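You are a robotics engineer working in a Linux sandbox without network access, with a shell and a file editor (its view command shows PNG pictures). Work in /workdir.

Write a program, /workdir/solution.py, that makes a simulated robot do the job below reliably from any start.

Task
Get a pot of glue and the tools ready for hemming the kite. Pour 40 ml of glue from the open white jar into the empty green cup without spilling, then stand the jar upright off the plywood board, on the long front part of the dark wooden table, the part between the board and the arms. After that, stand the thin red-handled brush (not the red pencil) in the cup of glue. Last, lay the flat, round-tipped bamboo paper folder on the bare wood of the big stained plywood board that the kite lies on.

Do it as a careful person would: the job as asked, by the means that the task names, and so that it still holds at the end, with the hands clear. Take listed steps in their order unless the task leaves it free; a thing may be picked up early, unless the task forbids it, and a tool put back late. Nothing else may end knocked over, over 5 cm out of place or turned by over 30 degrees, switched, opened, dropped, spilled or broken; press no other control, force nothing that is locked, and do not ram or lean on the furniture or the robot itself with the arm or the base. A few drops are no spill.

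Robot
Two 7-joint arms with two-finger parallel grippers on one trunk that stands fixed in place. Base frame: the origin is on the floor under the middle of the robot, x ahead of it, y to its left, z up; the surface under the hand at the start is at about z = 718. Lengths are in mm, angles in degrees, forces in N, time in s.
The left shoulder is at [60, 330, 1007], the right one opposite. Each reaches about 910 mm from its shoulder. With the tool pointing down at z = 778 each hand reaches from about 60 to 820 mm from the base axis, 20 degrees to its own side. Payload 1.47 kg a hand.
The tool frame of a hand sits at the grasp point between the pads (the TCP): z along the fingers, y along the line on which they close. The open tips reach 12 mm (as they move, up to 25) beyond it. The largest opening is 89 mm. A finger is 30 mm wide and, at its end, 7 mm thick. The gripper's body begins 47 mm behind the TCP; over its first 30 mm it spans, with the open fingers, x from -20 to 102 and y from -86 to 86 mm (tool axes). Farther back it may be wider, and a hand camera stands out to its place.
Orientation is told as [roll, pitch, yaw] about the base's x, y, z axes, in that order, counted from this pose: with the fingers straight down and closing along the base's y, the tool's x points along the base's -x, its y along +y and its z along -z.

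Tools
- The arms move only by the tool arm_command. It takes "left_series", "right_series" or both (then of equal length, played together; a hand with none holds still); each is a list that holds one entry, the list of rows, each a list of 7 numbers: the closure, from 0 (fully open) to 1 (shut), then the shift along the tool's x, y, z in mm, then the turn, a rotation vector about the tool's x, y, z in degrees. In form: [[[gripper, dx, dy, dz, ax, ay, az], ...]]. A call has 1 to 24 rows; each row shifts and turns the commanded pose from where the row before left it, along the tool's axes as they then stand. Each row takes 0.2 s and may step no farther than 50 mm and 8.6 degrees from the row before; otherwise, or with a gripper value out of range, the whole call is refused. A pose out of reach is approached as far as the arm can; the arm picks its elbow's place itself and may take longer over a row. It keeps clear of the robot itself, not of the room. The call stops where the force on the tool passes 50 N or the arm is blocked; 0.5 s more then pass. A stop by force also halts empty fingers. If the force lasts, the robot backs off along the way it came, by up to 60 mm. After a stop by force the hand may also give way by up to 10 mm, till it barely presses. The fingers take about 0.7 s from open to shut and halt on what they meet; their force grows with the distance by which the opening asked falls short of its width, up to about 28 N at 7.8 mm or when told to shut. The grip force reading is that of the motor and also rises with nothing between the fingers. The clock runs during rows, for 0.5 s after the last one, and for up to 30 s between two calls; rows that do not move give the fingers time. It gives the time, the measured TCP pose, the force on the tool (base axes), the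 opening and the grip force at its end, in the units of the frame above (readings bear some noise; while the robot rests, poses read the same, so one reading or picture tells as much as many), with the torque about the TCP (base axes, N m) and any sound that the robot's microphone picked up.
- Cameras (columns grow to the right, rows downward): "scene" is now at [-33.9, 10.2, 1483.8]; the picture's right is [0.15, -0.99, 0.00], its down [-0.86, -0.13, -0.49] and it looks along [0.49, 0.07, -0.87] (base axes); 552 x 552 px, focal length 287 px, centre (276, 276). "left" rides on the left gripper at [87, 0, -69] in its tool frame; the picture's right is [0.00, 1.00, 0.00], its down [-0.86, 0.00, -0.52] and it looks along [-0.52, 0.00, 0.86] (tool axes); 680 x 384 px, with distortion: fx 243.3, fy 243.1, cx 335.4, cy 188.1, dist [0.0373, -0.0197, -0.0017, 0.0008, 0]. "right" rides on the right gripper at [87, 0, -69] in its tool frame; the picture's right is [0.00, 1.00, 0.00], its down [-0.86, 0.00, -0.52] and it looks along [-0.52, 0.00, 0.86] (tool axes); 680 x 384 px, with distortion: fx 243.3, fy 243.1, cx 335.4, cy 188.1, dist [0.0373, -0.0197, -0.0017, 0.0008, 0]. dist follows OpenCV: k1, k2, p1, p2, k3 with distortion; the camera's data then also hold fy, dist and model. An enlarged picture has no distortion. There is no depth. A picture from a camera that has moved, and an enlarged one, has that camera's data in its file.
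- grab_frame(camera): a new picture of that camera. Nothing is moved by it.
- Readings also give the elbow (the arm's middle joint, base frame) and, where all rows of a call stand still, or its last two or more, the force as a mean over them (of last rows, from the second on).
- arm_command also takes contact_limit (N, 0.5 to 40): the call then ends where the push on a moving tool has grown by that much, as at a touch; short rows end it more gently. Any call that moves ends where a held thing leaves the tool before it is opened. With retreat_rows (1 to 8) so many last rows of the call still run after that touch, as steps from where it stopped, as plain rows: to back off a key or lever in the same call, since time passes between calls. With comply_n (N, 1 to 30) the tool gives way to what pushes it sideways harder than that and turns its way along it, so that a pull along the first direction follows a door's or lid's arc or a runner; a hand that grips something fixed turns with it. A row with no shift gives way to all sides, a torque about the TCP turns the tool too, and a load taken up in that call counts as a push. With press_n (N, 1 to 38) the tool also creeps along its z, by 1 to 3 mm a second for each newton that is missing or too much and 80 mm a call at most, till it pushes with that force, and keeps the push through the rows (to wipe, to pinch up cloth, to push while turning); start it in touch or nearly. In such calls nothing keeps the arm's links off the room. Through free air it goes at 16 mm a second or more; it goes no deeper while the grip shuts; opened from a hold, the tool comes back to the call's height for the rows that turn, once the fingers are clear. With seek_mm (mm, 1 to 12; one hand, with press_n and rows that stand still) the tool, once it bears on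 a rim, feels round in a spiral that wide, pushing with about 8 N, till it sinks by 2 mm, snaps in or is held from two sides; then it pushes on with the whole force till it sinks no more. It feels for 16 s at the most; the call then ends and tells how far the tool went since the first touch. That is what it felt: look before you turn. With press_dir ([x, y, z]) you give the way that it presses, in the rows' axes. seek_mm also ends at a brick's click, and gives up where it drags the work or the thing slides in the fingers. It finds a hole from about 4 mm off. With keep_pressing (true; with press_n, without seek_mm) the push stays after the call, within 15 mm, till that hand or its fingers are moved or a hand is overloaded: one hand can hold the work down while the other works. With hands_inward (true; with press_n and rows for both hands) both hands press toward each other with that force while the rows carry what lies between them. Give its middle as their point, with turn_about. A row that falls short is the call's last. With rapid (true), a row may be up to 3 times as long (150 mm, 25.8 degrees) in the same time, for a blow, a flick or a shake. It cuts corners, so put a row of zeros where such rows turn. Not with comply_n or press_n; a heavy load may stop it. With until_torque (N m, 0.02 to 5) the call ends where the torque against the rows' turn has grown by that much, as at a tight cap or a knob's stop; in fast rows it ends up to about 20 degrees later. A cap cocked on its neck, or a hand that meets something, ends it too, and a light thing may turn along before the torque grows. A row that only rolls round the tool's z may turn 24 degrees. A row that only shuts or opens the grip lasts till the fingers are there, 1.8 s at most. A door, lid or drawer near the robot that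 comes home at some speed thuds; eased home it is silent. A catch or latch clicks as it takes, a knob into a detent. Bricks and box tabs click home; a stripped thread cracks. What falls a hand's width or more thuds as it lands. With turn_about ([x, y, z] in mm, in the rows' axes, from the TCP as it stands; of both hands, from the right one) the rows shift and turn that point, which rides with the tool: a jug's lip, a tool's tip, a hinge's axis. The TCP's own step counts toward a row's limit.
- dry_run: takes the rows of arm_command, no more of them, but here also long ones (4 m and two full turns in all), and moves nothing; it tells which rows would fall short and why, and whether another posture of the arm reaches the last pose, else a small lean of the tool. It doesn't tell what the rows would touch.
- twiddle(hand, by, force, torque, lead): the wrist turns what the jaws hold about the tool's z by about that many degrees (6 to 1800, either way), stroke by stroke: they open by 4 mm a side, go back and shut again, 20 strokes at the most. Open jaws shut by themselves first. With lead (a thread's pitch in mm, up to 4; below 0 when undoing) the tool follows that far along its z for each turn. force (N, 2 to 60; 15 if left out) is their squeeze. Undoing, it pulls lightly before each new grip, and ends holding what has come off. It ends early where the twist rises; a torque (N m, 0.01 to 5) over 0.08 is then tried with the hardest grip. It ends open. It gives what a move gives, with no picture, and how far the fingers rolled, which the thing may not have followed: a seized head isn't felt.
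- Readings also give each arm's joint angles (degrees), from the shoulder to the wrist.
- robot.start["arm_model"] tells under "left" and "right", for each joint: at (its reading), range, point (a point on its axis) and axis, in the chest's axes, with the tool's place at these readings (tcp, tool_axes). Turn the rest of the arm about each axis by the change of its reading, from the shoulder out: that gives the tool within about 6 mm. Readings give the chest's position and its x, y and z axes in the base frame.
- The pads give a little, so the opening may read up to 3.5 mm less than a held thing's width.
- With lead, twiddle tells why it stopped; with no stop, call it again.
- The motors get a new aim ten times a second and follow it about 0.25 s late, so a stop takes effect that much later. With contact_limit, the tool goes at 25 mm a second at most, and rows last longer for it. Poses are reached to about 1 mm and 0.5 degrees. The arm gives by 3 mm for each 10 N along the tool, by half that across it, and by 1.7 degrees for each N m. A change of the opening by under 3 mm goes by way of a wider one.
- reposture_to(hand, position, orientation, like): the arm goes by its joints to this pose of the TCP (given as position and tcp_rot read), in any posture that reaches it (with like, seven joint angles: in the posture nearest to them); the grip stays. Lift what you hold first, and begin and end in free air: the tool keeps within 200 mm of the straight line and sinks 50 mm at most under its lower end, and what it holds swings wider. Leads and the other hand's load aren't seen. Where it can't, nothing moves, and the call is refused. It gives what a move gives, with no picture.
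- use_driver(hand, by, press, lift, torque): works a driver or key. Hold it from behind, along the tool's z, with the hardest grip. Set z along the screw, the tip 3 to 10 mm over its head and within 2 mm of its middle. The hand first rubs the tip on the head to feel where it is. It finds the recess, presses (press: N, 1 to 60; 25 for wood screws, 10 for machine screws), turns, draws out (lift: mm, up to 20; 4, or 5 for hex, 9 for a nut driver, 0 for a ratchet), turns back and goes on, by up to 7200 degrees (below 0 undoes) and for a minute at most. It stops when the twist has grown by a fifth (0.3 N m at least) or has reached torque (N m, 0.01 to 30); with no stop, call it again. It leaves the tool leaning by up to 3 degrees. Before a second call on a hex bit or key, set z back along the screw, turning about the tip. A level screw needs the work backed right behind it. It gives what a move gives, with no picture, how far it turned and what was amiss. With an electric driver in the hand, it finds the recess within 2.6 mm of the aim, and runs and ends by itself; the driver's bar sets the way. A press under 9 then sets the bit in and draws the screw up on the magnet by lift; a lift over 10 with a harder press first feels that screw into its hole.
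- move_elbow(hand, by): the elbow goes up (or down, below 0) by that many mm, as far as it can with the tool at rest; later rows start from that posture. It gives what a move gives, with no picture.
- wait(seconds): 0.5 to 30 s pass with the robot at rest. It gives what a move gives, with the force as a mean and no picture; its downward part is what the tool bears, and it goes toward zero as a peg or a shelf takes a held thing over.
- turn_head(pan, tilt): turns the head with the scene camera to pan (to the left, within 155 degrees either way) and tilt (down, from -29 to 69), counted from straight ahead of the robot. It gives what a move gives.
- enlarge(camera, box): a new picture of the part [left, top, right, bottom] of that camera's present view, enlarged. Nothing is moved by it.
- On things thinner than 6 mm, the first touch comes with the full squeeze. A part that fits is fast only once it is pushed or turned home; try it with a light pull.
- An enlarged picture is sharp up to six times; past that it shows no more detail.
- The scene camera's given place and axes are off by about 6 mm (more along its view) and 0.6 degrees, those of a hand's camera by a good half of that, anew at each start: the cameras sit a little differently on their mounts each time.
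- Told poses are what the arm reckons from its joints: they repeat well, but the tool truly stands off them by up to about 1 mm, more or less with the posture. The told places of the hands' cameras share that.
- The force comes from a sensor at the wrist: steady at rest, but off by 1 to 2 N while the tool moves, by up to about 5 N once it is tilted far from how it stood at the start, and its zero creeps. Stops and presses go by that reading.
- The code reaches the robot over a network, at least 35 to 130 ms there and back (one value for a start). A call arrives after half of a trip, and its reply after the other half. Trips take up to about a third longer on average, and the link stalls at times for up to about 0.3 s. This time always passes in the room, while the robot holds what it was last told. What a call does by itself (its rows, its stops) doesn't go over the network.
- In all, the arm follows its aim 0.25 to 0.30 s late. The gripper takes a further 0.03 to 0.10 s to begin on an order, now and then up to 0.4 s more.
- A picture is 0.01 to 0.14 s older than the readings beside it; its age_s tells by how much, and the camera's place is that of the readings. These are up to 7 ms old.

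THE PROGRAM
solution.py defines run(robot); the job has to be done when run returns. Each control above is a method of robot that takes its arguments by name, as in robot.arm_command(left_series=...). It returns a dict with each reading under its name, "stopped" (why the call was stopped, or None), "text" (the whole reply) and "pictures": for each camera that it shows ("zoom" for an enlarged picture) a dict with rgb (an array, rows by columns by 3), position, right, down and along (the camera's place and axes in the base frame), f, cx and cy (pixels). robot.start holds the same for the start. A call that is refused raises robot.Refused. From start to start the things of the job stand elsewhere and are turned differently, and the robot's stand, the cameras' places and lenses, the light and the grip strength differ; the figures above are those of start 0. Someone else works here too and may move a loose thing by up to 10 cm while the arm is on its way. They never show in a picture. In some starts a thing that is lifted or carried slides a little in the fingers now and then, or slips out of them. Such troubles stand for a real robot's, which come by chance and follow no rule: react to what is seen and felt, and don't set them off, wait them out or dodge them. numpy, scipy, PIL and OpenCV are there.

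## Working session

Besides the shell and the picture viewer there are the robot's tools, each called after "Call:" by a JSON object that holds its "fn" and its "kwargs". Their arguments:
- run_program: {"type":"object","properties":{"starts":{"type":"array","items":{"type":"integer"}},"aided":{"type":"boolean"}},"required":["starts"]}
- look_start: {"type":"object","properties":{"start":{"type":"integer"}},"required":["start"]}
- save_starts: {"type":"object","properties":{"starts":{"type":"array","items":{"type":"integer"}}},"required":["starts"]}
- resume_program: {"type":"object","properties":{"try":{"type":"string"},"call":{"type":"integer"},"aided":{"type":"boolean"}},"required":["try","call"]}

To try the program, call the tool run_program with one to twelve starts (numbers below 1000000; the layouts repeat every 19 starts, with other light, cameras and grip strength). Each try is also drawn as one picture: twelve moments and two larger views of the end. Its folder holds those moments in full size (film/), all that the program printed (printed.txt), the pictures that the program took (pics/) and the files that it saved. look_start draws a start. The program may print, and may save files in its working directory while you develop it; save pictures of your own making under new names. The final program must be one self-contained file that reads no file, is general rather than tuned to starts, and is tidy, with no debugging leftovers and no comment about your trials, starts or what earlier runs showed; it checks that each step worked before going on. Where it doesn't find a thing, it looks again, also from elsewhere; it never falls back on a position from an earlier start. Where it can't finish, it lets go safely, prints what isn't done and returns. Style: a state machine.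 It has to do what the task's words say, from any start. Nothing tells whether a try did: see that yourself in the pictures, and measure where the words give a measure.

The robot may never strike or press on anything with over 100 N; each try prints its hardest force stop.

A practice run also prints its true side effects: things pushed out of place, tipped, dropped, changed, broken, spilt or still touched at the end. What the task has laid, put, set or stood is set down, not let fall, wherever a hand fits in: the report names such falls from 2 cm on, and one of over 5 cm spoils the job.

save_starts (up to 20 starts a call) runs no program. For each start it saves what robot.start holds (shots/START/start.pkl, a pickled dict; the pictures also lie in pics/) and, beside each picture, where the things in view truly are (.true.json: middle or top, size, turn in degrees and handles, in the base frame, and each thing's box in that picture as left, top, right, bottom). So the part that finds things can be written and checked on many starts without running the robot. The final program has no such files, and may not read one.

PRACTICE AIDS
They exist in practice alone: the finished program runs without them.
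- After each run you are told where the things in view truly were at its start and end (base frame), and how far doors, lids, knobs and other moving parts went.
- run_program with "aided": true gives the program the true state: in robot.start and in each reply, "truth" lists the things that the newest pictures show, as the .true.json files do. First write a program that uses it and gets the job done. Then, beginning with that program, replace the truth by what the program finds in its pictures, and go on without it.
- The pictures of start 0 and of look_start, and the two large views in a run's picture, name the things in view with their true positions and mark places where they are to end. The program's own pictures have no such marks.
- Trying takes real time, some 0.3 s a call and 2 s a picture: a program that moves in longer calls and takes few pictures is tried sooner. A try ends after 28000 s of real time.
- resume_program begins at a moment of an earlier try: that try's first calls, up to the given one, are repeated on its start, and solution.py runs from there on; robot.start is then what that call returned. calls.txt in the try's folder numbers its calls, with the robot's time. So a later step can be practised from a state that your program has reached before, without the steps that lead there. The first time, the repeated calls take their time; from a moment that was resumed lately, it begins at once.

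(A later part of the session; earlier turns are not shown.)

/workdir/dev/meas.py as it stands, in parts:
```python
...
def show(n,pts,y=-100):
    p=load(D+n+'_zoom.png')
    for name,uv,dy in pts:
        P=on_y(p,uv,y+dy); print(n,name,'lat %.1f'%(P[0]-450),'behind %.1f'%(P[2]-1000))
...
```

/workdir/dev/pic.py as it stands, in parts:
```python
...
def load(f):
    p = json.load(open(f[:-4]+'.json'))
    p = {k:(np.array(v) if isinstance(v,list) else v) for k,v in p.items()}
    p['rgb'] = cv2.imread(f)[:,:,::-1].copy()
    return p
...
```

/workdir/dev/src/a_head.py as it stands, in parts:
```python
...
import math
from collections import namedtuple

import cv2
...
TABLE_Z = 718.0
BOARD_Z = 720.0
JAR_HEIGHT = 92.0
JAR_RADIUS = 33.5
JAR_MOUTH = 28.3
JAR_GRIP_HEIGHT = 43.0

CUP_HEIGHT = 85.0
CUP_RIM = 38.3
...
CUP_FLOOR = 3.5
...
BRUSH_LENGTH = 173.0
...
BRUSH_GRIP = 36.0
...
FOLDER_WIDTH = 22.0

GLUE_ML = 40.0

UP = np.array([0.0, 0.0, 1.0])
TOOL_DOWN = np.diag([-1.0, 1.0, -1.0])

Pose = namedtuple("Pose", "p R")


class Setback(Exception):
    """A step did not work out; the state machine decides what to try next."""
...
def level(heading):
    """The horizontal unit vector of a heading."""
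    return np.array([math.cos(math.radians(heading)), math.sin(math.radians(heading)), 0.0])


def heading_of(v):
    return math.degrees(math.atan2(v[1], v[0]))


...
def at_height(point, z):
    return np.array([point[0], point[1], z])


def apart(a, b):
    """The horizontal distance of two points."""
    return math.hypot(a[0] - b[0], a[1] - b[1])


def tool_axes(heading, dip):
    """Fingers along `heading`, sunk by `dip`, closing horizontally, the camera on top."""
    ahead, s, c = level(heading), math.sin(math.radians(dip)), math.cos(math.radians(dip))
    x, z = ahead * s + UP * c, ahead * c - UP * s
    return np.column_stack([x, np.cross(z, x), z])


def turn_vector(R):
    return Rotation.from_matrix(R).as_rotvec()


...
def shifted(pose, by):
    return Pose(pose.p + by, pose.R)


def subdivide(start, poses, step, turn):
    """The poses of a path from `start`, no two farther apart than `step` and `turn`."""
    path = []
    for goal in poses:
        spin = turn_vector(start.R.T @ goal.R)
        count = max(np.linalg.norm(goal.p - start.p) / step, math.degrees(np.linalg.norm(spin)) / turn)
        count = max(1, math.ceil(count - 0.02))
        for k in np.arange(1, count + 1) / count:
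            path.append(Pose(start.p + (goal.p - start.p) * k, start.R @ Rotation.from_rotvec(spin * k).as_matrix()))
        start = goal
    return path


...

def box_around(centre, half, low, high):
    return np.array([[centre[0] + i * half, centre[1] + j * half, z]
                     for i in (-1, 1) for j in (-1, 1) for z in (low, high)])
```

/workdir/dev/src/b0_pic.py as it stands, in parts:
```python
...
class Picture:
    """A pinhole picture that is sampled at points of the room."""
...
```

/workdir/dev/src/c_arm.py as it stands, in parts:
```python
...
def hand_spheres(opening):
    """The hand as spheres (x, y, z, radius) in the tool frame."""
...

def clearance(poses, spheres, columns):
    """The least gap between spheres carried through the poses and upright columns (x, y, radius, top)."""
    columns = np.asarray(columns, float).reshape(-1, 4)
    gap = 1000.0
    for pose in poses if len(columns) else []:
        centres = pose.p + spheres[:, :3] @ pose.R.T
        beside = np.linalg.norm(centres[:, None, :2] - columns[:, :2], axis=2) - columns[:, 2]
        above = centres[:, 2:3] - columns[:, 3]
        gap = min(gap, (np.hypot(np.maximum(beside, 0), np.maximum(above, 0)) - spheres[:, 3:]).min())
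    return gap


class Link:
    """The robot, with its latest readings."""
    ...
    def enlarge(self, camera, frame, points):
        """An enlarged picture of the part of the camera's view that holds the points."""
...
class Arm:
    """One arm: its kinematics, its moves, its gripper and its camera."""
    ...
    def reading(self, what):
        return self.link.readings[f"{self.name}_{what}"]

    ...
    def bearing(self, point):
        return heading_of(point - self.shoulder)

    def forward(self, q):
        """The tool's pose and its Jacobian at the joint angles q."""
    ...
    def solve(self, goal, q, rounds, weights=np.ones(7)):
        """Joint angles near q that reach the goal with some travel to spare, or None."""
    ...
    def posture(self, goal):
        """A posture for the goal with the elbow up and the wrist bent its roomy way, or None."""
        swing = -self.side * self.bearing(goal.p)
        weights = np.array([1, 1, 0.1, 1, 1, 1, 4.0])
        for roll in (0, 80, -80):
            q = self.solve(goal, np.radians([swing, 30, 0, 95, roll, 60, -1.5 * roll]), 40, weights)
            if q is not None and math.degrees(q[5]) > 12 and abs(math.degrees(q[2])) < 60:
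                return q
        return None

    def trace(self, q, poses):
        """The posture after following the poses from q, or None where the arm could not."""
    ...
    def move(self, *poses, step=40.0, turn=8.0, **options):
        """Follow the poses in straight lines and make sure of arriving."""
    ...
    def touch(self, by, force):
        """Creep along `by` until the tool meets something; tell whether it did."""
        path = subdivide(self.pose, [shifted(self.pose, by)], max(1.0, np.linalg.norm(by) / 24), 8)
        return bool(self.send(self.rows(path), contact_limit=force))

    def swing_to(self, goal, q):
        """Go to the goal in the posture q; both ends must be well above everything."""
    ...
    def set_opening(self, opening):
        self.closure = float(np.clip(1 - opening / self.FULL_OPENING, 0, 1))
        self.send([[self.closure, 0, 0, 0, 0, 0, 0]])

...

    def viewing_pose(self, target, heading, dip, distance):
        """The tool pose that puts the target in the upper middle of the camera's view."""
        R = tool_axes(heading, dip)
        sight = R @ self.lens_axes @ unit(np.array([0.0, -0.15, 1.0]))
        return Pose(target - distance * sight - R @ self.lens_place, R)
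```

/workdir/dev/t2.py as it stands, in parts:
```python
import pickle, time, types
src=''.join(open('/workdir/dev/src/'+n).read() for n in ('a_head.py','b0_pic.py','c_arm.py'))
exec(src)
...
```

View /tmp/a.png

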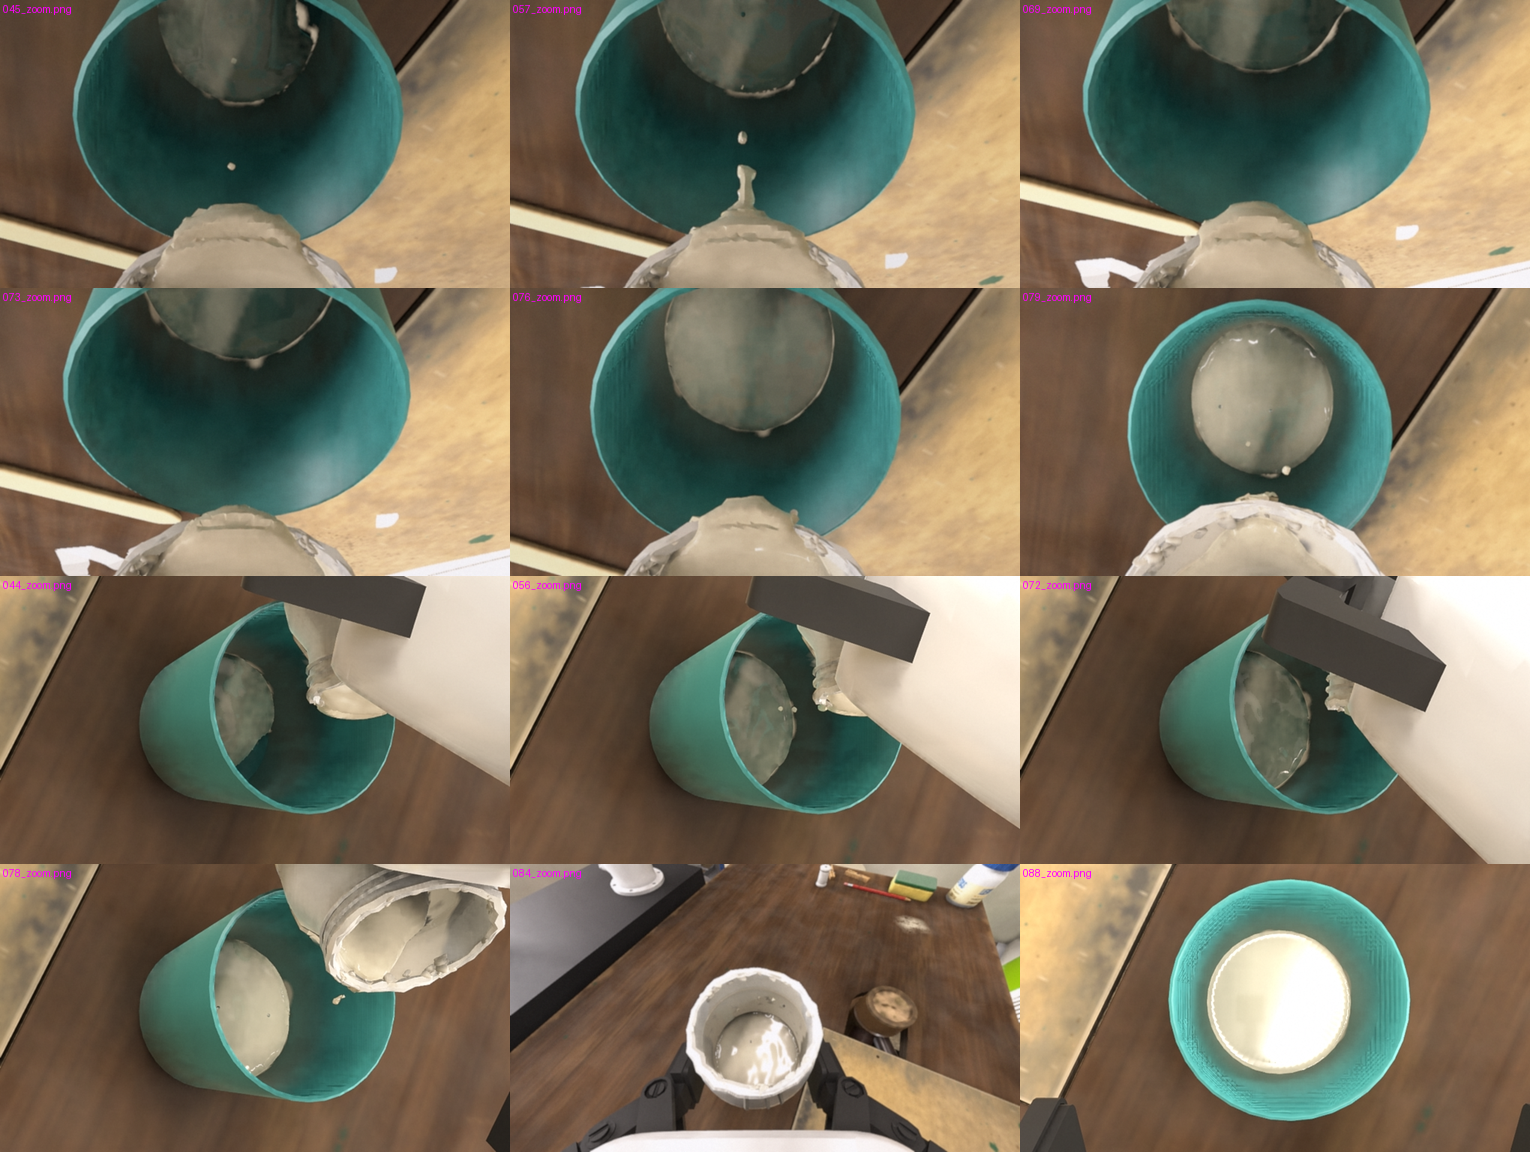

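```bash
cd /workdir; head -c 2500 runs/006_start0/printed.txt; echo; echo ....; head -c 1500 runs/005_start0/printed.txt; ls runs/006_start0; head -12 runs/006_start0/calls.txt | cut -c1-200; python3 - <<'E'
import pickle
s=pickle.load(open('shots/3/start.pkl','rb'))
print(s.keys()); print(s['arm_model']['right']['range']); print({k:v for k,v in s['pictures']['right'].items() if k!='rgb'}); print({k:v for k,v in s['pictures']['scene'].items() if k!='rgb'})
E
```

```text
left move [ 400.  450. 1100.] err [-0.1 -0.2 -0.3] 0.25 [28.6, -29.4, -35.6, 116.5, -16.5, 88.2, -93.0] F [0.2, -0.2, -0.1] t 3.0
time: 6.0
left_position: [400.0, 450.1, 1099.8]
left_tcp_rot: [0.0, -0.1, 89.9]
left_contact_force: [0.0, 0.1, 0.2]
left_torque: [-0.01, 0.0, -0.01]
left_gripper_width: 88.9
left_finger_force: 0.1
left_joint angles: [28.5, -29.4, -35.5, 116.5, -16.6, 88.2, -92.9]
left_elbow: [-19.0, 408.0, 1282.9]
right_position: [674.5, -67.7, 899.4]
right_tcp_rot: [0.0, 60.2, -117.1]
right_contact_force: [0.2, -0.2, -0.1]
right_torque: [0.02, 0.02, 0.04]
right_gripper_width: 88.9
right_finger_force: 0.0
right_joint angles: [18.4, 28.2, -5.0, 105.7, 94.8, 42.6, -123.8]
right_elbow: [237.0, -276.0, 1240.0]
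chest position: [0.0, -0.0, 1007.0]
chest axes: [[1.0, 0.0, 0.0], [0.0, 1.0, 0.0], [0.0, 0.0, 1.0]]
head pan, tilt: [8.5, 60.6]
right move [690.1 -36.7 800. ] err [-0.   0.3  0.7] 0.22 [18.6, 43.6, -2.2, 96.7, 103.6, 41.1, -133.6] F [0.0, -0.1, 0.3] t 7.3
right move [717.6  17.3 765. ] err [-0.4 -0.3  0.2] 0.2 [22.3, 55.0, -1.1, 82.5, 104.1, 36.6, -130.3] F [0.2, -0.1, 0.1] t 10.8
right grip 1.0 65.5 27.9
right move [717.6  17.3 875. ] err [-0.   0.5 -0.2] 0.3 [23.7, 42.1, -2.5, 87.8, 94.1, 35.7, -117.2] F [0.2, 0.2, -2.1] t 14.2
right move [539.4  35.5 862. ] err [1.  0.5 0.7] 0.23 [19.9, 39.8, -1.9, 92.0, 64.1, 75.7, -130.4] F [0.7, 0.0, -1.2] t 16.2
every row is in reach
left move [607.9 171.3 985.9] err [0.4 0.3 0.7] 0.09 [29.8, 25.6, -38.1, 93.5, 59.4, 86.2, -78.2] F [0.5, 0.1, 0.8] t 18.9
   t 18.9
right move [547.4  18.3 870.2] err [0.3 0.5 0.3] 0.14 [34.1, 30.9, -10.2, 94.8, 40.9, 61.5, -111.8] F [0.2, 0.1, -1.7] t 21.1
right move [549.8  13.3 856.4] err [-0.2 -0.2 -0. ] 0.39 [47.1, 31.2, -18.6, 95.1, 23.9, 55.9, -97.3] F [0.1, -0.2, -1.5] t 22.6
right move [549.3  14.2 847.5] err [ 0.1 -0.3 -0.4] 0.52 [58.3, 36.1, -25.3, 90.6, 5.8, 58.6, -81.4] F [0.2, -0.3, -1.8] t 24.3
right move [548.4  16.3 849.2] err [ 0.4  0.2 -0.4] 0.36 [62.9, 38.7, -28.2, 88.0, -0.6, 61.3, -74.9] F [-0.2, -0.1, -1.5] t 26.1
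   t 26.1
78 [-0.04, 0.07, -1.66] [0.03, -0.02, -0.01]
   t 28.7
78 [-0.03, 0.11, -1.65] [0.04, -0.01, -0.01]
right move [547.7  17.7 850.7] err [-0.4 -0.3  0.2] 0.14 [64.6, 40.2, -29.2, 86.2, -3.3, 63.7, -72.8] F [0.1, -0.4, -1.1] t 32.6
   t 32.6
82 [-0.01, 0.11, -1.56] [0.02, -0.03, -0.02]
   t 35.3
82 [-0.03, 0.11, -1.55] [0.04, -0.03, -0.01]
right move [547.   19.2 852.9] err [0.5 0.6 0.1] 0.14 [66.2, 41.9, -30.1, 84.1, -5.7, 65.9, -70
....
left move [ 400.  400. 1100.] err [-0.5 -0.4 -0.2] 0.46 [28.7, -29.9, -29.6, 118.6, -13.9, 88.1, -87.0] F [0.2, -0.6, 0.2] t 3.0
right move [ 400. -200. 1050.] err [0.2 0.7 0.4] 0.22 [40.4, -23.3, -15.9, 125.0, -6.3, 77.6, -62.8] F [0.2, -0.1, -0.1] t 6.0
right move [638.5 -36.4 900. ] err [-0.7  1.  -0.1] 0.37 [55.4, 25.1, -29.4, 112.3, 142.9, 19.7, -137.6] F [-0.1, 0.0, -0.3] t 8.8
right move [666.9 -16.5 800. ] err [ 0.2  0.2 -0.1] 0.4 [53.9, 43.6, -29.6, 103.7, 152.9, 28.6, -139.5] F [-0.2, -0.2, 0.0] t 10.0
right move [716.5  18.3 765. ] err [-0.4 -0.4  0.3] 0.28 [50.2, 57.2, -27.3, 85.2, 150.8, 23.8, -133.3] F [0.1, 0.5, 0.0] t 13.4
right grip 1.0 66.1 28.0
right move [716.5  18.3 895. ] err [-0.8 -0.1 -1.2] 0.34 [47.8, 41.1, -21.7, 88.7, 130.2, 13.6, -120.8] F [0.1, 0.1, -2.2] t 17.1
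left move [515.4 249.1 992.5] err [ 1.3  1.1 -0.4] 0.46 [49.9, 8.5, -69.0, 124.3, 68.0, 86.2, -124.5] F [0.4, -0.2, 0.2] t 19.3
right move [501.4  55.3 862. ] err [0.6 1.4 0.1] 0.55 [112.4, 61.0, -67.0, 107.5, 170.8, -6.6, -101.1] F [-0.3, 0.2, -1.5] t 22.3
   t 22.3
right move [490.7  53.4 864.8] err [ 0.3  0.1 -0.4] 0.23 [91.9, 39.0, -42.2, 102.1, 150.6, -20.0, -100.9] F [0.2, 0.0, -1.8] t 24.3
right move [482.7  52.  870.2] err [-0.5 -0.1 -0.2] 0.28 [60.9, 34.1, -10.3, 88.8, 155.8, -37.3, -120.0] F [0.0, 0.0, -1.5] t 25.9
right move [478.   51.2 859.7] err [-0.2  0.1  0.4] 0.32 [40.3, 44.9, 12.9, 69.7, 158.0, -56.2, -130.8] F [0.3, 0.3, -1.4] t 27.7
right move [477.  51. 850.] err [-0.1calls.txt
film
film.png
pics
printed.txt
solution.py
1 3.0 s arm_command
2 6.0 s reposture_to
3 6.1 s grab_frame
4 7.3 s arm_command
5 10.8 s arm_command
6 12.6 s arm_command
7 12.7 s enlarge
8 14.2 s arm_command
9 16.2 s arm_command
10 16.3 s dry_run
11 18.9 s arm_command
12 19.0 s enlarge
dict_keys(['stopped', 'text', 'time', 'left_position', 'left_tcp_rot', 'left_contact_force', 'left_torque', 'left_gripper_width', 'left_finger_force', 'left_joint angles', 'left_elbow', 'right_position', 'right_tcp_rot', 'right_contact_force', 'right_torque', 'right_gripper_width', 'right_finger_force', 'right_joint angles', 'right_elbow', 'chest position', 'chest axes', 'head pan, tilt', 'pictures', 'arm_model'])
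[[-175.0, 175.0], [-116.0, 118.0], [-175.0, 175.0], [-3.0, 181.0], [-175.0, 175.0], [-95.0, 178.0], [-175.0, 175.0]]
{'position': array([ 347.5, -160.7, 1123.3]), 'right': array([3.e-04, 1.e+00, 9.e-04]), 'down': array([ 8.560e-01, -7.000e-04,  5.169e-01]), 'along': array([ 5.169e-01,  7.000e-04, -8.560e-01]), 'f': 243.3, 'cx': 335.4, 'cy': 188.1, 'fy': 243.1, 'dist': array([ 0.0373, -0.0197, -0.0017,  0.0008,  0.    ]), 'model': 'radial', 'age_s': 0.027}
{'position': array([ -33.4,   11.4, 1484.4]), 'right': array([ 0.1628, -0.9867,  0.    ]), 'down': array([-0.855 , -0.1411, -0.4991]), 'along': array([ 0.4924,  0.0812, -0.8666]), 'f': 257.1, 'cx': 276.0, 'cy': 276.0, 'age_s': 0.026}
```

```bash
cd /workdir/dev/src; python3 - <<'E'
import re
s=open('a_head.py').read()
s=s.replace('''from collections import namedtuple
''','''from collections import Counter, namedtuple
from enum import Enum, auto
from itertools import product
''')
s=s.replace('''JAR_GRIP_HEIGHT = 43.0
''','''JAR_GRIP_HEIGHT = 43.0
JAR_GRIP_DIP = 22.0
''')
s=s.replace('''GLUE_ML = 40.0
''','''GLUE_ML = 40.0

FREE_Z = 930.0
WORK_AREA = np.array([[195.0, -640.0, TABLE_Z], [960.0, 340.0, TABLE_Z]])
''')
s=s.replace('''Pose = namedtuple("Pose", "p R")
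''','''Pose = namedtuple("Pose", "p R")
Thing = namedtuple("Thing", "at along", defaults=[None])
Hold = namedtuple("Hold", "point dip")
''')
s=s.replace('''def subdivide(''','''def backed_off(pose, distance):
    return shifted(pose, -distance * pose.R[:, 2])


def raised(pose, z):
    return Pose(at_height(pose.p, z), pose.R)


def subdivide(''')
s=s.replace('''def box_around(centre, half, low, high):
    return np.array([[centre[0] + i * half, centre[1] + j * half, z]
                     for i in (-1, 1) for j in (-1, 1) for z in (low, high)])
''','''def square_around(centre, half):
    return np.array([centre - [half, half, 0], centre + [half, half, 0]])


def corners(area, height):
    """The corners of the box that stands on a rectangle of the table."""
    return np.array(list(product(area[:, 0], area[:, 1], (TABLE_Z, TABLE_Z + height))))
''')
open('a_head.py','w').write(s)

s=open('c_arm.py').read()
s=s.replace('''        for roll in (0, 80, -80):
            q = self.solve(goal, np.radians([swing, 30, 0, 95, roll, 60, -1.5 * roll]), 40, weights)
''','''        for lift, bend, roll in ((30, 95, 0), (30, 95, 80), (30, 95, -80), (-20, 140, 0)):
            q = self.solve(goal, np.radians([swing, lift, 0, bend, roll, 60, -1.5 * roll]), 40, weights)
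''')
s=s.replace('''def clearance(''','''def finger_reach(opening):
    """How far the finger tips stand out beyond the TCP."""
    return 25.0 - 13.0 * (opening / 89.0) ** 3


def clearance(''')
s=s.replace('''    def viewing_pose(''','''    def park(self):
        """Go to the side, out of the head camera's sight of the work."""
        goal = Pose(np.array([330.0, 450.0 * self.side, 1100.0]), tool_axes(0, 90))
        if np.linalg.norm(self.pose.p - goal.p) > 20:
            self.swing_to(goal, self.posture(goal))

    def viewing_pose(''')
s+='''class Head:
    """The camera on the head."""

    def __init__(self, link):
        self.link = link
        self.frame = None

    def aim(self, pan, tilt):
        self.link.call("turn_head", pan=pan, tilt=tilt)
        self.frame = Picture(self.link.call("grab_frame", camera="scene")["pictures"]["scene"])

    def look(self, points):
        return self.link.enlarge("scene", self.frame, points)


'''
open('c_arm.py','w').write(s)
E
cat > d_plan.py <<'E'
# ---------------------------------------------------------------- planning

Route = namedtuple("Route", "arm posture poses")


def held_pose(hold, place, heading, tilt):
    """The tool pose that puts the held point at the place, the held thing tilted forward."""
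    R = tool_axes(heading, hold.dip + tilt)
    return Pose(place - R @ hold.point, R)


def jar_hold(mouth, dip):
    """The hold of the jar by the middle of its mouth, which lies at `mouth` from the TCP when it is upright."""
    return Hold(tool_axes(0, dip).T @ mouth, dip)


def pour_pose(hold, cup, heading, tilt, higher=0.0, behind=0.0):
    """The tilted jar with its lip over the middle of the cup and its side clear of the rim."""
    lip = Hold(hold.point + tool_axes(0, hold.dip).T @ [JAR_MOUTH, 0, 0], hold.dip)
    height = CUP_HEIGHT + higher + np.interp(tilt, [0, 30, 50, 60, 70, 80, 90], [115, 100, 62, 44, 32, 25, 22])
    return held_pose(lip, cup.at + height * UP + (3 - behind) * level(heading), heading, tilt)


def pour_approach(hold, cup, heading):
    """Upright well above the cup, then tilted so far that the camera sees the cup past the jar."""
    return [pour_pose(hold, cup, heading, tilt, higher, 25) for tilt, higher in ((0, 15), (30, 20), (55, 50))]


def brush_poses(hold, cup, heading):
    """The brush above the cup, half way in, and leaning with its tip just over the floor."""
    steps = ((CUP_HEIGHT + 30, -2, 14), (40, -7, 18), (CUP_FLOOR + 5, -10, 24))
    return [held_pose(hold, cup.at + z * UP + ahead * level(heading), heading, lean) for z, ahead, lean in steps]


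def flat_grasp(point, heading, dip, opening):
    """The finger tips on the surface on either side of the point."""
    R = tool_axes(heading, dip)
    return Pose(point - finger_reach(opening) * R[:, 2] + 8 * math.cos(math.radians(dip)) * UP, R)


def is_clear(poses, opening, columns, gap):
    return clearance(subdivide(poses[0], poses, 25, 15), hand_spheres(opening), columns) > gap


def route(arm, poses, posture=None):
    """The poses as a route if the arm can follow them, from the posture given or from one that suits."""
    if posture is None:
        posture = arm.posture(poses[0])
    return Route(arm, posture, poses) if arm.trace(posture, poses) is not None else None


def first(routes, what):
    found = next(filter(None, routes), None)
    if found is None:
        raise Setback(f"no way was found to {what}")
    return found


def sideways(arm, point, angle):
    """The heading that turns from the arm's line of reach toward the other arm."""
    return arm.bearing(point) - arm.side * angle


def jar_routes(arms, jar, cup, columns, from_here):
    for angle, arm in product((35, 50, 20, 65, 80, 5, 95, -30, -50), arms):
        heading = sideways(arm, jar.at, angle)
        grasp = Pose(jar.at + JAR_GRIP_HEIGHT * UP - level(heading), tool_axes(heading, JAR_GRIP_DIP))
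        poses = [shifted(raised(grasp, FREE_Z), -140 * level(heading)), backed_off(grasp, 75), grasp]
        if is_clear(poses, Arm.FULL_OPENING, columns, 20):
            found = route(arm, poses, arm.joints if from_here else None)
            lifted = found and arm.trace(found.posture, poses + [shifted(grasp, 130 * UP)])
            hold = jar_hold(np.array([1, 0, JAR_HEIGHT - JAR_GRIP_HEIGHT]), JAR_GRIP_DIP)
            if lifted is not None and any(pour_routes(arm, lifted, hold, cup)):
                yield found


def pour_routes(arm, posture, hold, cup):
    for angle in (75, 90, 60, 105, 45):
        heading = sideways(arm, cup.at, angle)
        tilts = [pour_pose(hold, cup, heading, tilt) for tilt in (62, 80, 95, 108)]
        yield route(arm, pour_approach(hold, cup, heading) + tilts, posture)


def jar_down_routes(arm, hold, places, columns):
    heading_now = heading_of(arm.pose.R[:, 2])
    for place, turn in product(places, (0, -20, 20, -40, 40)):
        down = held_pose(hold, place + JAR_HEIGHT * UP, heading_now + turn, 0)
        poses = [raised(down, arm.pose.p[2]), down, backed_off(down, 85), raised(backed_off(down, 85), FREE_Z)]
        if is_clear(poses, Arm.FULL_OPENING, columns, 35):
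            yield route(arm, poses, arm.joints)


def flat_routes(arms, grasps, opening, columns, from_here):
    for gap, grasp, arm in product((25, 12, 4), grasps, arms):
        poses = [raised(grasp, FREE_Z), shifted(grasp, 40 * UP), grasp]
        if is_clear(poses, opening, columns, gap):
            yield route(arm, poses, arm.joints if from_here else None)


def brush_grasps(brush, opening):
    point = brush.at - (BRUSH_LENGTH / 2 - BRUSH_GRIP) * brush.along
    return [flat_grasp(point, heading_of(-brush.along), dip, opening) for dip in (90, 102, 78)]


def folder_grasps(folder, opening):
    return [flat_grasp(folder.at + shift * folder.along, heading_of(way * folder.along), dip, opening)
            for dip, shift, way in product((90, 70), (0, 25, -25, 45, -45), (1, -1))]


def brush_in_routes(arm, hold, cup, folder):
    """Headings that leave the handle leaning away from the folder come first."""
    def crowding(angle):
        handle = cup.at + 70 * level(sideways(arm, cup.at, angle))
        return max(0.0, 170 - apart(handle, folder.at)) if folder else 0.0

    for angle in sorted((70, 85, 55, 100, 40, -60, -80), key=crowding):
        heading = sideways(arm, cup.at, angle)
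        poses = brush_poses(hold, cup, heading)
        lookout = held_pose(hold, cup.at + 170 * UP - 100 * level(heading), heading, 30)
        yield route(arm, [lookout, *poses, backed_off(poses[-1], 70)])


def folder_down_routes(arm, grasp, folder, places, columns):
    for place, way in product(places, (1, -1)):
        turn = Rotation.from_euler("z", heading_of(way * place.along) - heading_of(folder.along), degrees=True)
        down = Pose(place.at + turn.apply(grasp.p - folder.at), turn.as_matrix() @ grasp.R)
        poses = [raised(down, FREE_Z + 30), down]
        if is_clear(poses, 50, columns, 25):
            yield route(arm, poses)


E
cat > e_job.py <<'E'
# ---------------------------------------------------------------- the job

class State(Enum):
    SURVEY = auto()
    TAKE_JAR = auto()
    POUR = auto()
    SET_JAR_DOWN = auto()
    TAKE_BRUSH = auto()
    STAND_BRUSH = auto()
    TAKE_FOLDER = auto()
    LAY_FOLDER = auto()
    RECOVER = auto()
    GIVE_UP = auto()
    DONE = auto()


class Job:
    """The state machine: each state is a method that returns the next state."""

    TRIES = 7
    STEPS = ("pour the glue", "stand the jar on the table", "stand the brush in the cup", "lay the folder on the board")
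    WIDTHS = {"jar": (58, 73), "brush": (2, 11), "folder": (15, 27)}

    def __init__(self, robot):
        self.link = Link(robot)
        self.head = Head(self.link)
        self.arms = [Arm(self.link, "right"), Arm(self.link, "left")]
        self.arm = self.arms[0]
        self.things = {}
        self.surfaces = None
        self.held = None
        self.hold = None
        self.grasp = None
        self.done = 0
        self.tries = Counter()

    def run(self):
        state = State.SURVEY
        while state is not State.DONE:
            try:
                state = getattr(self, state.name.lower())()
            except Setback as setback:
                print(f"{state.name}: {setback}")
                self.tries[self.done] += 1
                if state is State.GIVE_UP:
                    return
                state = State.RECOVER if self.tries[self.done] < self.TRIES else State.GIVE_UP

    # ---- looking

    def locate(self, name):
        """Find a thing with the head camera."""
        rough = FINDERS[name](self.overview, WORK_AREA)
        if rough:
            area = square_around(rough.at, 130)
            return FINDERS[name](self.head.look(corners(area, 100)), area)
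        return None

    def confirm(self, name, reach, others=()):
        """Find a thing again with the hand's camera, and the others too where they show."""
        area = square_around(self.things[name].at, reach + 100)
        picture = self.arm.look(corners(area, 100))
        seen = FINDERS[name](picture, area)
        if seen is None or apart(seen.at, self.things[name].at) > reach:
            raise Setback(f"the {name} is not where it was")
        self.things[name] = seen
        for other in others:
            self.things[other] = FINDERS[other](picture, square_around(self.things[other].at, 130)) or self.things[other]
        return seen

    def columns(self, but=None):
        """What stands tall on the table, as upright columns."""
        cup, jar = self.things["cup"].at, self.things["jar"].at
        columns = [(cup[0], cup[1], CUP_RIM, cup[2] + CUP_HEIGHT)]
        if but != "jar":
            columns.append((jar[0], jar[1], JAR_RADIUS, jar[2] + JAR_HEIGHT))
        if self.done > 2:
            for out, z in ((40, 100), (60, 125), (80, 150)):
                x, y, _ = cup + out * self.lean
                columns.append((x, y, 0.25 * out, cup[2] + z))
        return columns

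    def survey(self):
        for arm in self.arms:
            if not (self.held == "jar" and arm is self.arm):
                arm.park()
        self.head.aim(-10, 52)
        self.overview = self.head.look(corners(WORK_AREA, 100))
        wanted = ["cup", "jar", "folder"] + ["brush"] * (self.done < 3)
        for name in wanted:
            if name != self.held:
                self.things[name] = self.locate(name)
                if self.things[name] is None:
                    raise Setback(f"the {name} was not found")
        self.surfaces = Surfaces(self.overview)
        if self.held:
            return (State.POUR, State.SET_JAR_DOWN, State.STAND_BRUSH, State.LAY_FOLDER)[self.done]
        return (State.TAKE_JAR, State.TAKE_JAR, State.TAKE_BRUSH, State.TAKE_FOLDER, State.DONE)[self.done]

    # ---- holding

    def is_holding(self, name):
        low, high = self.WIDTHS[name]
        return self.arm.closure == 1 and low < self.arm.opening < high

    def check_hold(self):
        if not self.is_holding(self.held):
            raise Setback(f"the {self.held} has left the fingers")

    def grip(self, name):
        self.arm.set_opening(0)
        if not self.is_holding(name):
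            raise Setback(f"the fingers did not close on the {name}")
        self.held, self.grasp = name, self.arm.pose

    def let_go(self, opening):
        self.arm.set_opening(opening)
        self.held = None

    def close_in(self, name, opening, routes):
        """Bring the open hand near the thing, looking and planning anew on the way; give the grasp."""
        found = first(routes(self.arms, False), f"take the {name}")
        self.arm = arm = found.arm
        arm.swing_to(found.poses[0], found.posture)
        arm.set_opening(opening)
        before = self.confirm(name, 110, [other for other in ("cup", "jar") if other != name])
        found = first(routes([arm], True), f"take the {name}")
        arm.move(*found.poses[:2])
        after = self.confirm(name, 12)
        return shifted(found.poses[2], after.at - before.at)

    def pick_up_flat(self, name, grasps, width, opening):
        """Feel for the surface beside a flat thing, pinch it and lift it."""
        grasp = self.close_in(name, opening, lambda arms, from_here: flat_routes(
            arms, grasps(self.things[name], opening), opening, self.columns(), from_here))
        arm = self.arm
        arm.move(shifted(grasp, 12 * UP))
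        if not arm.touch(-20 * UP, 3) or arm.pose.p[2] > grasp.p[2] + 4:
            raise Setback(f"the fingers did not meet the surface beside the {name}")
        arm.move(shifted(arm.pose, (finger_reach(width) - finger_reach(opening) + 1.2) * UP))
        self.grip(name)
        arm.move(shifted(arm.pose, 25 * UP), step=8)
        self.check_hold()
        arm.move(raised(arm.pose, FREE_Z + 30))
        self.check_hold()

    # ---- the glue

    def take_jar(self):
        grasp = self.close_in("jar", Arm.FULL_OPENING, lambda arms, from_here: jar_routes(
            arms, self.things["jar"], self.things["cup"], self.columns(but="jar"), from_here))
        self.arm.move(backed_off(grasp, 50), grasp, step=10, contact_limit=3)
        self.confirm("jar", 9)
        self.grip("jar")
        self.hold = jar_hold(np.array([1, 0, JAR_HEIGHT - JAR_GRIP_HEIGHT]), JAR_GRIP_DIP)
        self.see_jar_in_hand()
        self.arm.move(shifted(grasp, 15 * UP), step=5)
        self.check_hold()
        self.arm.move(shifted(grasp, 130 * UP), step=25)
        self.check_hold()
        return State.SET_JAR_DOWN if self.done else State.POUR

    def see_jar_in_hand(self):
        pose = self.arm.pose
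        mouth = pose.p + pose.R @ self.hold.point
        picture = self.arm.look(mouth + 36 * np.array(list(product((-1, 1), repeat=3))))
        self.hold = find_hold_of_jar(picture, pose, self.hold)

    def pour(self):
        arm = self.arm
        self.see_jar_in_hand()
        found = first(pour_routes(arm, arm.joints, self.hold, self.things["cup"]), "pour")
        heading = heading_of(found.poses[0].R[:, 2])
        arm.move(*found.poses[:3], step=30, turn=6)
        self.check_hold()
        self.see_jar_in_hand()
        cup = self.confirm("cup", 50)
        arm.move(pour_pose(self.hold, cup, heading, 62, 25), pour_pose(self.hold, cup, heading, 62), step=20, turn=4)
        cup = self.confirm("cup", 12)
        self.dose(cup, heading)
        self.done = 1
        arm.move(*[pour_pose(self.hold, cup, heading, tilt, 15) for tilt in (50, 30, 0)], step=25, turn=6)
        return State.SET_JAR_DOWN

    def dose(self, cup, heading):
        pass

    def set_jar_down(self):
        arm = self.arm
        self.check_hold()
        self.see_jar_in_hand()
        places = self.surfaces.places_for_jar(self.things["cup"], self.things["folder"], arm.side)
        above, down, back, away = first(jar_down_routes(arm, self.hold, places, self.columns(but="jar")),
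                                        "put the jar down").poses
        arm.move(above, step=25, turn=5)
        self.see_jar_in_hand()
        arm.move(shifted(down, 14 * UP), step=20)
        self.check_hold()
        if not arm.touch(-24 * UP, 3):
            raise Setback("the jar did not meet the table")
        self.let_go(Arm.FULL_OPENING)
        self.done = 2
        arm.move(back, step=15)
        arm.move(away)
        return State.SURVEY

    # ---- the brush

    def take_brush(self):
        self.pick_up_flat("brush", brush_grasps, 7, 38)
        R = self.grasp.R
        tip = np.array([BRUSH_GRIP - BRUSH_LENGTH, 0, finger_reach(7) - 2.5])
        self.hold = Hold(tip, 0.0)
        return State.STAND_BRUSH

    def see_brush_in_hand(self):
        pose = self.arm.pose
        own = self.arm.look(pose.p + np.array([[x, y, 22] for x in (70, -150) for y in (-40, 40)]) @ pose.R.T)
        picture = self.head.look(corners(square_around(self.things["cup"].at, 90), 300))
        self.hold = find_hold_of_brush(picture, pose, self.hold)

    def stand_brush(self):
        arm = self.arm
        found = first(brush_in_routes(arm, self.hold, self.things["cup"], self.things["folder"]), "reach the cup")
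        heading = heading_of(found.poses[0].R[:, 2])
        arm.swing_to(found.poses[0], found.posture)
        self.check_hold()
        cup = self.confirm("cup", 110)
        arm.move(brush_poses(self.hold, cup, heading)[0])
        self.check_hold()
        self.see_brush_in_hand()
        above, half, inside = brush_poses(self.hold, cup, heading)
        arm.move(above, half, inside, step=8, contact_limit=3)
        self.check_hold()
        self.see_brush_in_hand()
        self.let_go(45)
        self.done, self.lean = 3, level(heading)
        arm.move(backed_off(arm.pose, 70), step=15)
        arm.move(raised(arm.pose, FREE_Z + 40))
        return State.SURVEY

    # ---- the folder

    def take_folder(self):
        self.pick_up_flat("folder", folder_grasps, FOLDER_WIDTH, 50)
        return State.LAY_FOLDER

    def lay_folder(self):
        arm = self.arm
        found = first(folder_down_routes(arm, self.grasp, self.things["folder"], self.surfaces.places_for_folder(),
                                         self.columns()), "lay the folder down")
        above, down = found.poses
        arm.swing_to(above, found.posture)
        self.check_hold()
        arm.move(shifted(down, 10 * UP), step=30)
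        self.check_hold()
        if not arm.touch(-18 * UP, 4):
            raise Setback("the folder did not meet the board")
        arm.move(shifted(arm.pose, 0.7 * UP))
        self.let_go(46)
        self.done = 4
        arm.move(shifted(arm.pose, 30 * UP), step=10)
        arm.move(above)
        return State.SURVEY

    # ---- when something goes wrong

    def recover(self):
        arm = self.arm
        if self.held and not self.is_holding(self.held):
            self.held = None
        if self.held == "jar":
            heading = heading_of(np.cross(arm.pose.R[:, 1], UP))
            arm.move(raised(arm.pose, max(arm.pose.p[2], FREE_Z)), step=20)
            arm.move(Pose(arm.pose.p, tool_axes(heading, self.hold.dip)), turn=5)
            arm.move(shifted(arm.pose, -130 * level(heading)), step=25)
            return State.SURVEY
        if not self.held and arm.closure == 1:
            arm.set_opening(min(Arm.FULL_OPENING, arm.opening + 30))
        if arm.pose.p[2] < FREE_Z:
            arm.move(backed_off(arm.pose, 50), step=15)
            arm.move(raised(arm.pose, FREE_Z + 60))
        return State.SURVEY

    def give_up(self):
        print("Not done: " + "; ".join(self.STEPS[self.done:]))
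        return State.DONE


def run(robot):
    Job(robot).run()
E
cat > z_aided0.py <<'E'


# ================= aided scaffolding
import json, os
NAMES = {"jar": "glue jar", "cup": "rinse cup", "brush": "glue brush", "folder": "bamboo paper folder"}
TRUTH = {}
LOG = []
CUR = {"state": "", "n": 0}
_call = Link.call
def call(self, control, **arguments):
    CUR["n"] += 1
    reply = _call(self, control, **arguments)
    if reply.get("stopped"):
        print("   stop", CUR["n"], control, reply["stopped"], [reply[h + "_position"] for h in ("left", "right")], [reply[h + "_contact_force"] for h in ("left", "right")])
    for line in reply["text"].split("\n"):
        if "sound" in line or "heard" in line:
            print("   ", CUR["n"], line)
    if reply.get("pictures") and "truth" in reply:
        seen = {t["name"]: t for t in reply["truth"]}
        for k, n in NAMES.items():
            if n in seen:
                old = TRUTH.get(n)
                if old and JOB.held != k and np.linalg.norm(np.array(old["centre"]) - seen[n]["centre"]) > 3:
                    print("   moved", CUR["n"], CUR["state"], k, old["centre"], old["yaw"], "->", seen[n]["centre"], seen[n]["yaw"], seen[n]["tilt"])
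        TRUTH.update(seen)
        LOG.append(dict(n=CUR["n"], state=CUR["state"], held=JOB.held, arm=JOB.arm.name, camera=arguments.get("camera"), done=JOB.done,
                        p=JOB.arm.pose.p.tolist(), R=JOB.arm.pose.R.tolist(), opening=JOB.arm.opening, time=reply["time"],
                        truth={k: seen.get(n) for k, n in {**NAMES, "board": "plywood work board"}.items()}))
        json.dump(LOG, open("log.json", "w"))
    return reply
Link.call = call
def true_thing(name):
    t = TRUTH[NAMES[name]]
    c = np.array(t["centre"], float)
    return Thing(at_height(c, BOARD_Z if c[0] > 600 else TABLE_Z), level(t["yaw"]) if name in ("brush", "folder") else None)
FINDERS = {n: (lambda picture, area, n=n: true_thing(n)) for n in NAMES}
def find_hold_of_jar(picture, pose, hold):
    t = TRUTH["glue jar"]
    print("   jar in hand", CUR["n"], (pose.R.T @ (np.array(t["centre"]) - pose.p)).round(1), "tilt", t["tilt"], "dip", round(math.degrees(math.atan2(-pose.R[2, 2], pose.R[2, 0])), 1), "w", JOB.arm.opening)
    return hold
def find_hold_of_brush(picture, pose, hold):
    t = TRUTH["glue brush"]
    print("   brush in hand", CUR["n"], (pose.R.T @ (np.array(t["centre"]) - pose.p)).round(1), "tilt", t["tilt"], "dip", round(math.degrees(math.atan2(-pose.R[2, 2], pose.R[2, 0])), 1), "w", JOB.arm.opening)
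    return hold
class Surfaces:
    def __init__(self, picture):
        self.y = TRUTH["plywood work board"]["top"][1]
    def places_for_jar(self, cup, folder, side):
        places = [np.array([x, y, TABLE_Z]) for x in (300, 360, 420, 480) for y in range(-120, 330, 40)]
        places = [p for p in places if apart(p, cup.at) > 170 and apart(p, folder.at) > 200]
        return sorted(places, key=lambda p: apart(p, cup.at + [-80, 170, 0]))
    def places_for_folder(self):
        return [Thing(np.array([x, self.y + y, BOARD_Z]), level(90)) for x, y in ((680, -30), (660, 0), (660, 220))]
for state in State:
    if state is not State.DONE:
        def wrapped(self, f=getattr(Job, state.name.lower()), state=state):
            CUR["state"] = state.name
            print(state.name, "call", CUR["n"], "t", self.link.readings["time"], self.arm.name, self.arm.reading("joint angles"), "w", self.arm.opening)
            return f(self)
        setattr(Job, state.name.lower(), wrapped)
def run(robot):
    global JOB
    JOB = Job(robot)
    JOB.run()
    print("END t", JOB.link.readings["time"], {k: (TRUTH[n]["centre"], TRUTH[n]["tilt"]) for k, n in NAMES.items()})
E
cd /workdir; cat dev/src/{a_head,b0_pic,c_arm,d_plan,e_job,z_aided0}.py > solution.py; cat > dev/t3.py <<'E'
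import pickle, time, types, sys
sys.path.insert(0,'/workdir/dev')
from kin import truth
exec(''.join(open('/workdir/dev/src/'+n+'.py').read() for n in ('a_head','b0_pic','c_arm','d_plan')))
def f(r): return None if r is None else (r.arm.name[0], round(heading_of(np.cross(r.poses[-1].R[:,1],UP))), np.degrees(r.arm.trace(r.posture,r.poses)).round().astype(int).tolist())
def fi(g):
    t=time.time(); r=next(filter(None,g),None); return r, round(time.time()-t,1)
for i in range(19):
    robot=types.SimpleNamespace(start=pickle.load(open(f'/workdir/shots/{i}/start.pkl','rb')))
    L=Link(robot); arms=[Arm(L,n) for n in ('right','left')]
    T=truth(i)
    def th(n):
        c=np.array(T[n]['centre'],float); return Thing(at_height(c,720 if c[0]>600 else 718), level(T[n]['yaw']))
    jar,cup,br,fo=map(th,('glue jar','rinse cup','glue brush','bamboo paper folder'))
    cols=[(*cup.at[:2],CUP_RIM,803)]
    r,t=fi(jar_routes(arms,jar,cup,cols,False)); print(i,'jar',f(r),t)
    r,t=fi(flat_routes(arms,brush_grasps(br,38),38,cols,False)); print('   brush',f(r),t)
    if r:
        r,t=fi(brush_in_routes(r.arm,Hold(np.array([-137,0,22.]),0.),cup,fo)); print('   in',f(r),t)
    r,t=fi(flat_routes(arms,folder_grasps(fo,50),50,cols,False)); print('   folder',f(r),t)
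    yb=T['plywood work board']['top'][1]
    if r:
        r,t=fi(folder_down_routes(r.arm,r.poses[-1],fo,[Thing(np.array([x, yb + y, BOARD_Z]), level(90)) for x, y in ((680, -30), (660, 0), (660, 220))],cols)); print('   lay',f(r),t)
for a in arms:
    print(np.degrees(a.posture(Pose(np.array([330.0, 450.0 * a.side, 1100.0]), tool_axes(0, 90)))).round())
E
python3 dev/t3.py
```

```text
0 jar ('r', -117, [14, 57, 8, 82, 110, 40, -142]) 0.0
   brush ('r', -84, [12, 46, 1, 87, -1, 46, -84]) 0.0
   in ('r', -70, [14, 36, 3, 97, 68, 75, -131]) 0.0
   folder ('r', 175, [26, 24, 0, 128, 0, 28, 30]) 0.0
   lay ('r', -90, [11, 48, 0, 85, 0, 47, -79]) 0.0
1 jar ('r', -125, [4, 51, 7, 95, 115, 43, -149]) 0.0
   brush ('r', 93, [-7, 38, 0, 103, 0, 39, 80]) 0.0
   in ('r', -79, [3, 24, 0, 116, 68, 77, -139]) 0.0
   folder ('r', 4, [30, 5, 0, 158, 0, 17, -153]) 0.0
   lay ('r', -90, [1, 46, 1, 89, -1, 45, -88]) 0.0
2 jar ('r', -126, [4, 52, 7, 93, 114, 43, -148]) 0.0
   brush ('r', 90, [-14, 52, -1, 77, 1, 51, 75]) 0.0
   in ('r', -113, [11, 13, -2, 133, 102, 53, -142]) 0.0
   folder ('r', 98, [22, 20, 0, 134, 0, 25, 104]) 0.0
   lay ('r', -90, [6, 46, 1, 88, -1, 46, -84]) 0.0
3 jar ('r', -120, [16, 74, 6, 52, 96, 36, -122]) 0.0
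   brush ('r', 78, [7, 41, -1, 97, 1, 42, 108]) 0.0
   in ('r', -31, [23, 49, 2, 73, 49, 102, -134]) 0.0
   folder ('r', 79, [46, 53, -1, 76, 1, 51, 146]) 0.0
   lay ('r', -90, [6, 46, 1, 88, -1, 46, -83]) 0.0
4 jar ('r', -120, [10, 52, 7, 93, 114, 43, -148]) 0.0
   brush ('r', -85, [12, 46, 1, 88, -1, 46, -82]) 0.0
   in ('r', -73, [10, 32, 2, 104, 69, 76, -134]) 0.0
   folder ('r', 81, [0, 4, 0, 160, 0, 16, 99]) 0.0
   lay ('r', -90, [6, 46, 1, 88, -1, 46, -83]) 0.0
5 jar ('r', -125, [9, 69, 7, 62, 100, 37, -129]) 0.0
   brush ('r', -69, [0, 45, 1, 90, -1, 45, -110]) 0.0
   in ('r', -77, [6, 33, 2, 102, 69, 76, -133]) 0.0
   folder ('r', 3, [49, 24, 1, 128, 0, 28, -133]) 0.0
   lay ('r', -90, [6, 46, 1, 88, -1, 46, -83]) 0.0
6 jar ('r', -128, [5, 65, 7, 68, 103, 37, -133]) 0.0
   brush ('r', -83, [26, 59, 1, 64, -1, 57, -70]) 0.0
   in ('r', -79, [2, 19, -1, 124, 67, 77, -142]) 0.0
   folder ('r', 36, [-7, -4, 0, 170, 0, 13, 138]) 0.0
   lay ('r', -90, [1, 46, 1, 89, -1, 45, -88]) 0.0
7 jar ('r', -123, [10, 66, 7, 68, 103, 37, -133]) 0.0
   brush ('r', -40, [1, 35, 1, 107, -1, 37, -138]) 0.0
   in ('r', -63, [16, 14, -2, 130, 66, 78, -145]) 0.0
   folder ('l', 143, [70, 40, 0, 100, 0, 40, 32]) 0.0
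   lay ('l', -90, [30, 61, -1, 61, 1, 58, 119]) 0.1
8 jar ('r', -122, [11, 62, 8, 75, 106, 38, -137]) 0.0
   brush ('r', 91, [-3, 42, -1, 95, 1, 43, 85]) 0.0
   in ('r', -73, [9, 27, 1, 111, 69, 76, -137]) 0.0
   folder ('r', 73, [20, 15, 0, 143, 0, 22, 126]) 0.0
   lay ('r', -90, [6, 46, 1, 88, -1, 46, -83]) 0.0
9 jar ('r', -121, [13, 67, 7, 65, 102, 37, -131]) 0.0
   brush ('r', 124, [0, 45, 0, 90, 0, 45, 56]) 0.0
   in ('r', -73, [10, 32, 2, 104, 69, 76, -134]) 0.0
   folder ('l', 10, [65, 45, 1, 91, -1, 44, -104]) 0.0
   lay ('l', -90, [30, 61, -1, 61, 1, 58, 119]) 0.1
10 jar ('r', -84, [6, 55, 9, 88, 76, 64, -139]) 0.0
   brush ('r', -108, [10, 48, 0, 85, 0, 48, -62]) 0.0
   in ('r', -71, [12, 29, 1, 109, 69, 76, -136]) 0.0
   folder ('l', 23, [63, 52, 1, 78, -1, 50, -93]) 0.0
   lay ('l', -90, [26, 55, -1, 72, 1, 53, 115]) 0.1
11 jar ('r', -122, [10, 59, 8, 79, 108, 39, -140]) 0.0
   brush ('r', 68, [14, 37, -1, 104, 1, 39, 125]) 0.0
   in ('r', -75, [8, 27, 1, 112, 69, 76, -137]) 0.0
   folder ('l', 140, [70, 32, 0, 114, 0, 34, 30]) 0.0
   lay ('l', -90, [30, 61, -1, 61, 1, 58, 119]) 0.1
12 jar ('r', -122, [6, 44, 7, 107, 118, 47, -155]) 0.0
   brush ('r', 79, [-2, 38, -1, 102, 1, 40, 98]) 0.0
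   in ('r', -76, [7, 32, 2, 103, 69, 76, -134]) 0.0
   folder ('r', -29, [27, 18, 0, 138, 0, 24, -123]) 0.0
   lay ('r', -90, [6, 46, 1, 88, -1, 46, -83]) 0.0
13 jar ('r', -125, [9, 69, 7, 62, 100, 37, -129]) 0.0
   brush ('r', -79, [15, 40, 1, 99, 0, 41, -85]) 0.0
   in ('r', -76, [6, 27, 1, 111, 69, 76, -137]) 0.0
   folder ('r', -123, [41, 12, 0, 149, 0, 20, -16]) 0.0
   lay ('r', -90, [6, 46, 1, 88, -1, 46, -83]) 0.0
14 jar ('r', -122, [10, 58, 8, 81, 109, 40, -141]) 0.0
   brush ('r', 81, [13, 37, -1, 104, 1, 39, 111]) 0.0
   in ('r', -60, [18, 10, -3, 135, 64, 79, -146]) 0.0
   folder ('l', -102, [75, 46, -1, 89, 1, 45, 152]) 0.0
   lay ('l', -90, [30, 61, -1, 61, 1, 58, 119]) 0.1
15 jar ('r', -125, [9, 69, 7, 62, 100, 37, -129]) 0.0
   brush ('l', -80, [23, 54, -1, 74, 1, 52, 122]) 0.0
   in ('l', 75, [10, 36, 3, 98, 68, 75, -131]) 0.0
   folder ('r', -158, [47, 4, 0, 159, 0, 16, 25]) 0.0
   lay ('r', -90, [6, 46, 1, 88, -1, 46, -83]) 0.0
16 jar ('r', -123, [7, 53, 7, 91, 113, 42, -147]) 0.0
   brush ('r', 93, [-11, 57, -1, 68, 1, 55, 75]) 0.0
   in ('r', -63, [14, 8, -4, 138, 63, 79, -147]) 0.0
   folder ('l', 21, [65, 52, 1, 78, -1, 50, -93]) 0.0
   lay None 0.2
17 jar ('r', -120, [10, 53, 7, 91, 113, 42, -147]) 0.0
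   brush ('r', 103, [18, 44, -1, 92, 1, 44, 94]) 0.0
   in ('r', -71, [11, 28, 1, 110, 69, 76, -137]) 0.0
   folder ('r', -63, [34, 7, 0, 156, 0, 17, -82]) 0.0
   lay ('r', -90, [6, 46, 1, 88, -1, 46, -83]) 0.0
18 jar ('r', -117, [16, 62, 8, 74, 106, 38, -137]) 0.0
   brush ('r', 92, [27, 55, -1, 72, 1, 53, 114]) 0.0
   in ('r', -58, [24, 21, 0, 120, 68, 77, -140]) 0.0
   folder ('r', -94, [31, 29, 0, 120, 0, 32, -54]) 0.0
   lay ('r', -90, [11, 48, 0, 85, 0, 47, -79]) 0.0
[-24. -35.  -0. 126.  -0.  89. -24.]
[-24. -35.  -0. 126.  -0.  89. -24.]
```

```bash
cd /workdir/dev/src; python3 - <<'E'
s=open('a_head.py').read()
s=s.replace('''def turn_vector(''','''def facing(pose):
    """The heading that `tool_axes` would take for this pose."""
    return heading_of(np.cross(UP, pose.R[:, 1]))


def turn_vector(''')
open('a_head.py','w').write(s)
s=open('c_arm.py').read()
s=s.replace("[330.0, 450.0 * self.side, 1100.0]","[300.0, 530.0 * self.side, 1080.0]")
open('c_arm.py','w').write(s)
s=open('d_plan.py').read()
s=s.replace("heading_now = heading_of(arm.pose.R[:, 2])","heading_now = facing(arm.pose)")
open('d_plan.py','w').write(s)
s=open('e_job.py').read()
s=s.replace("heading_of(found.poses[0].R[:, 2])","facing(found.poses[0])").replace("heading_of(np.cross(arm.pose.R[:, 1], UP))","facing(arm.pose)")
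open('e_job.py','w').write(s)
E
cd /workdir; cat dev/src/{a_head,b0_pic,c_arm,d_plan,e_job,z_aided0}.py > solution.py; python3 -m pyflakes solution.py 2>&1 | head
```

```text
python3.13: No module named pyflakes
```

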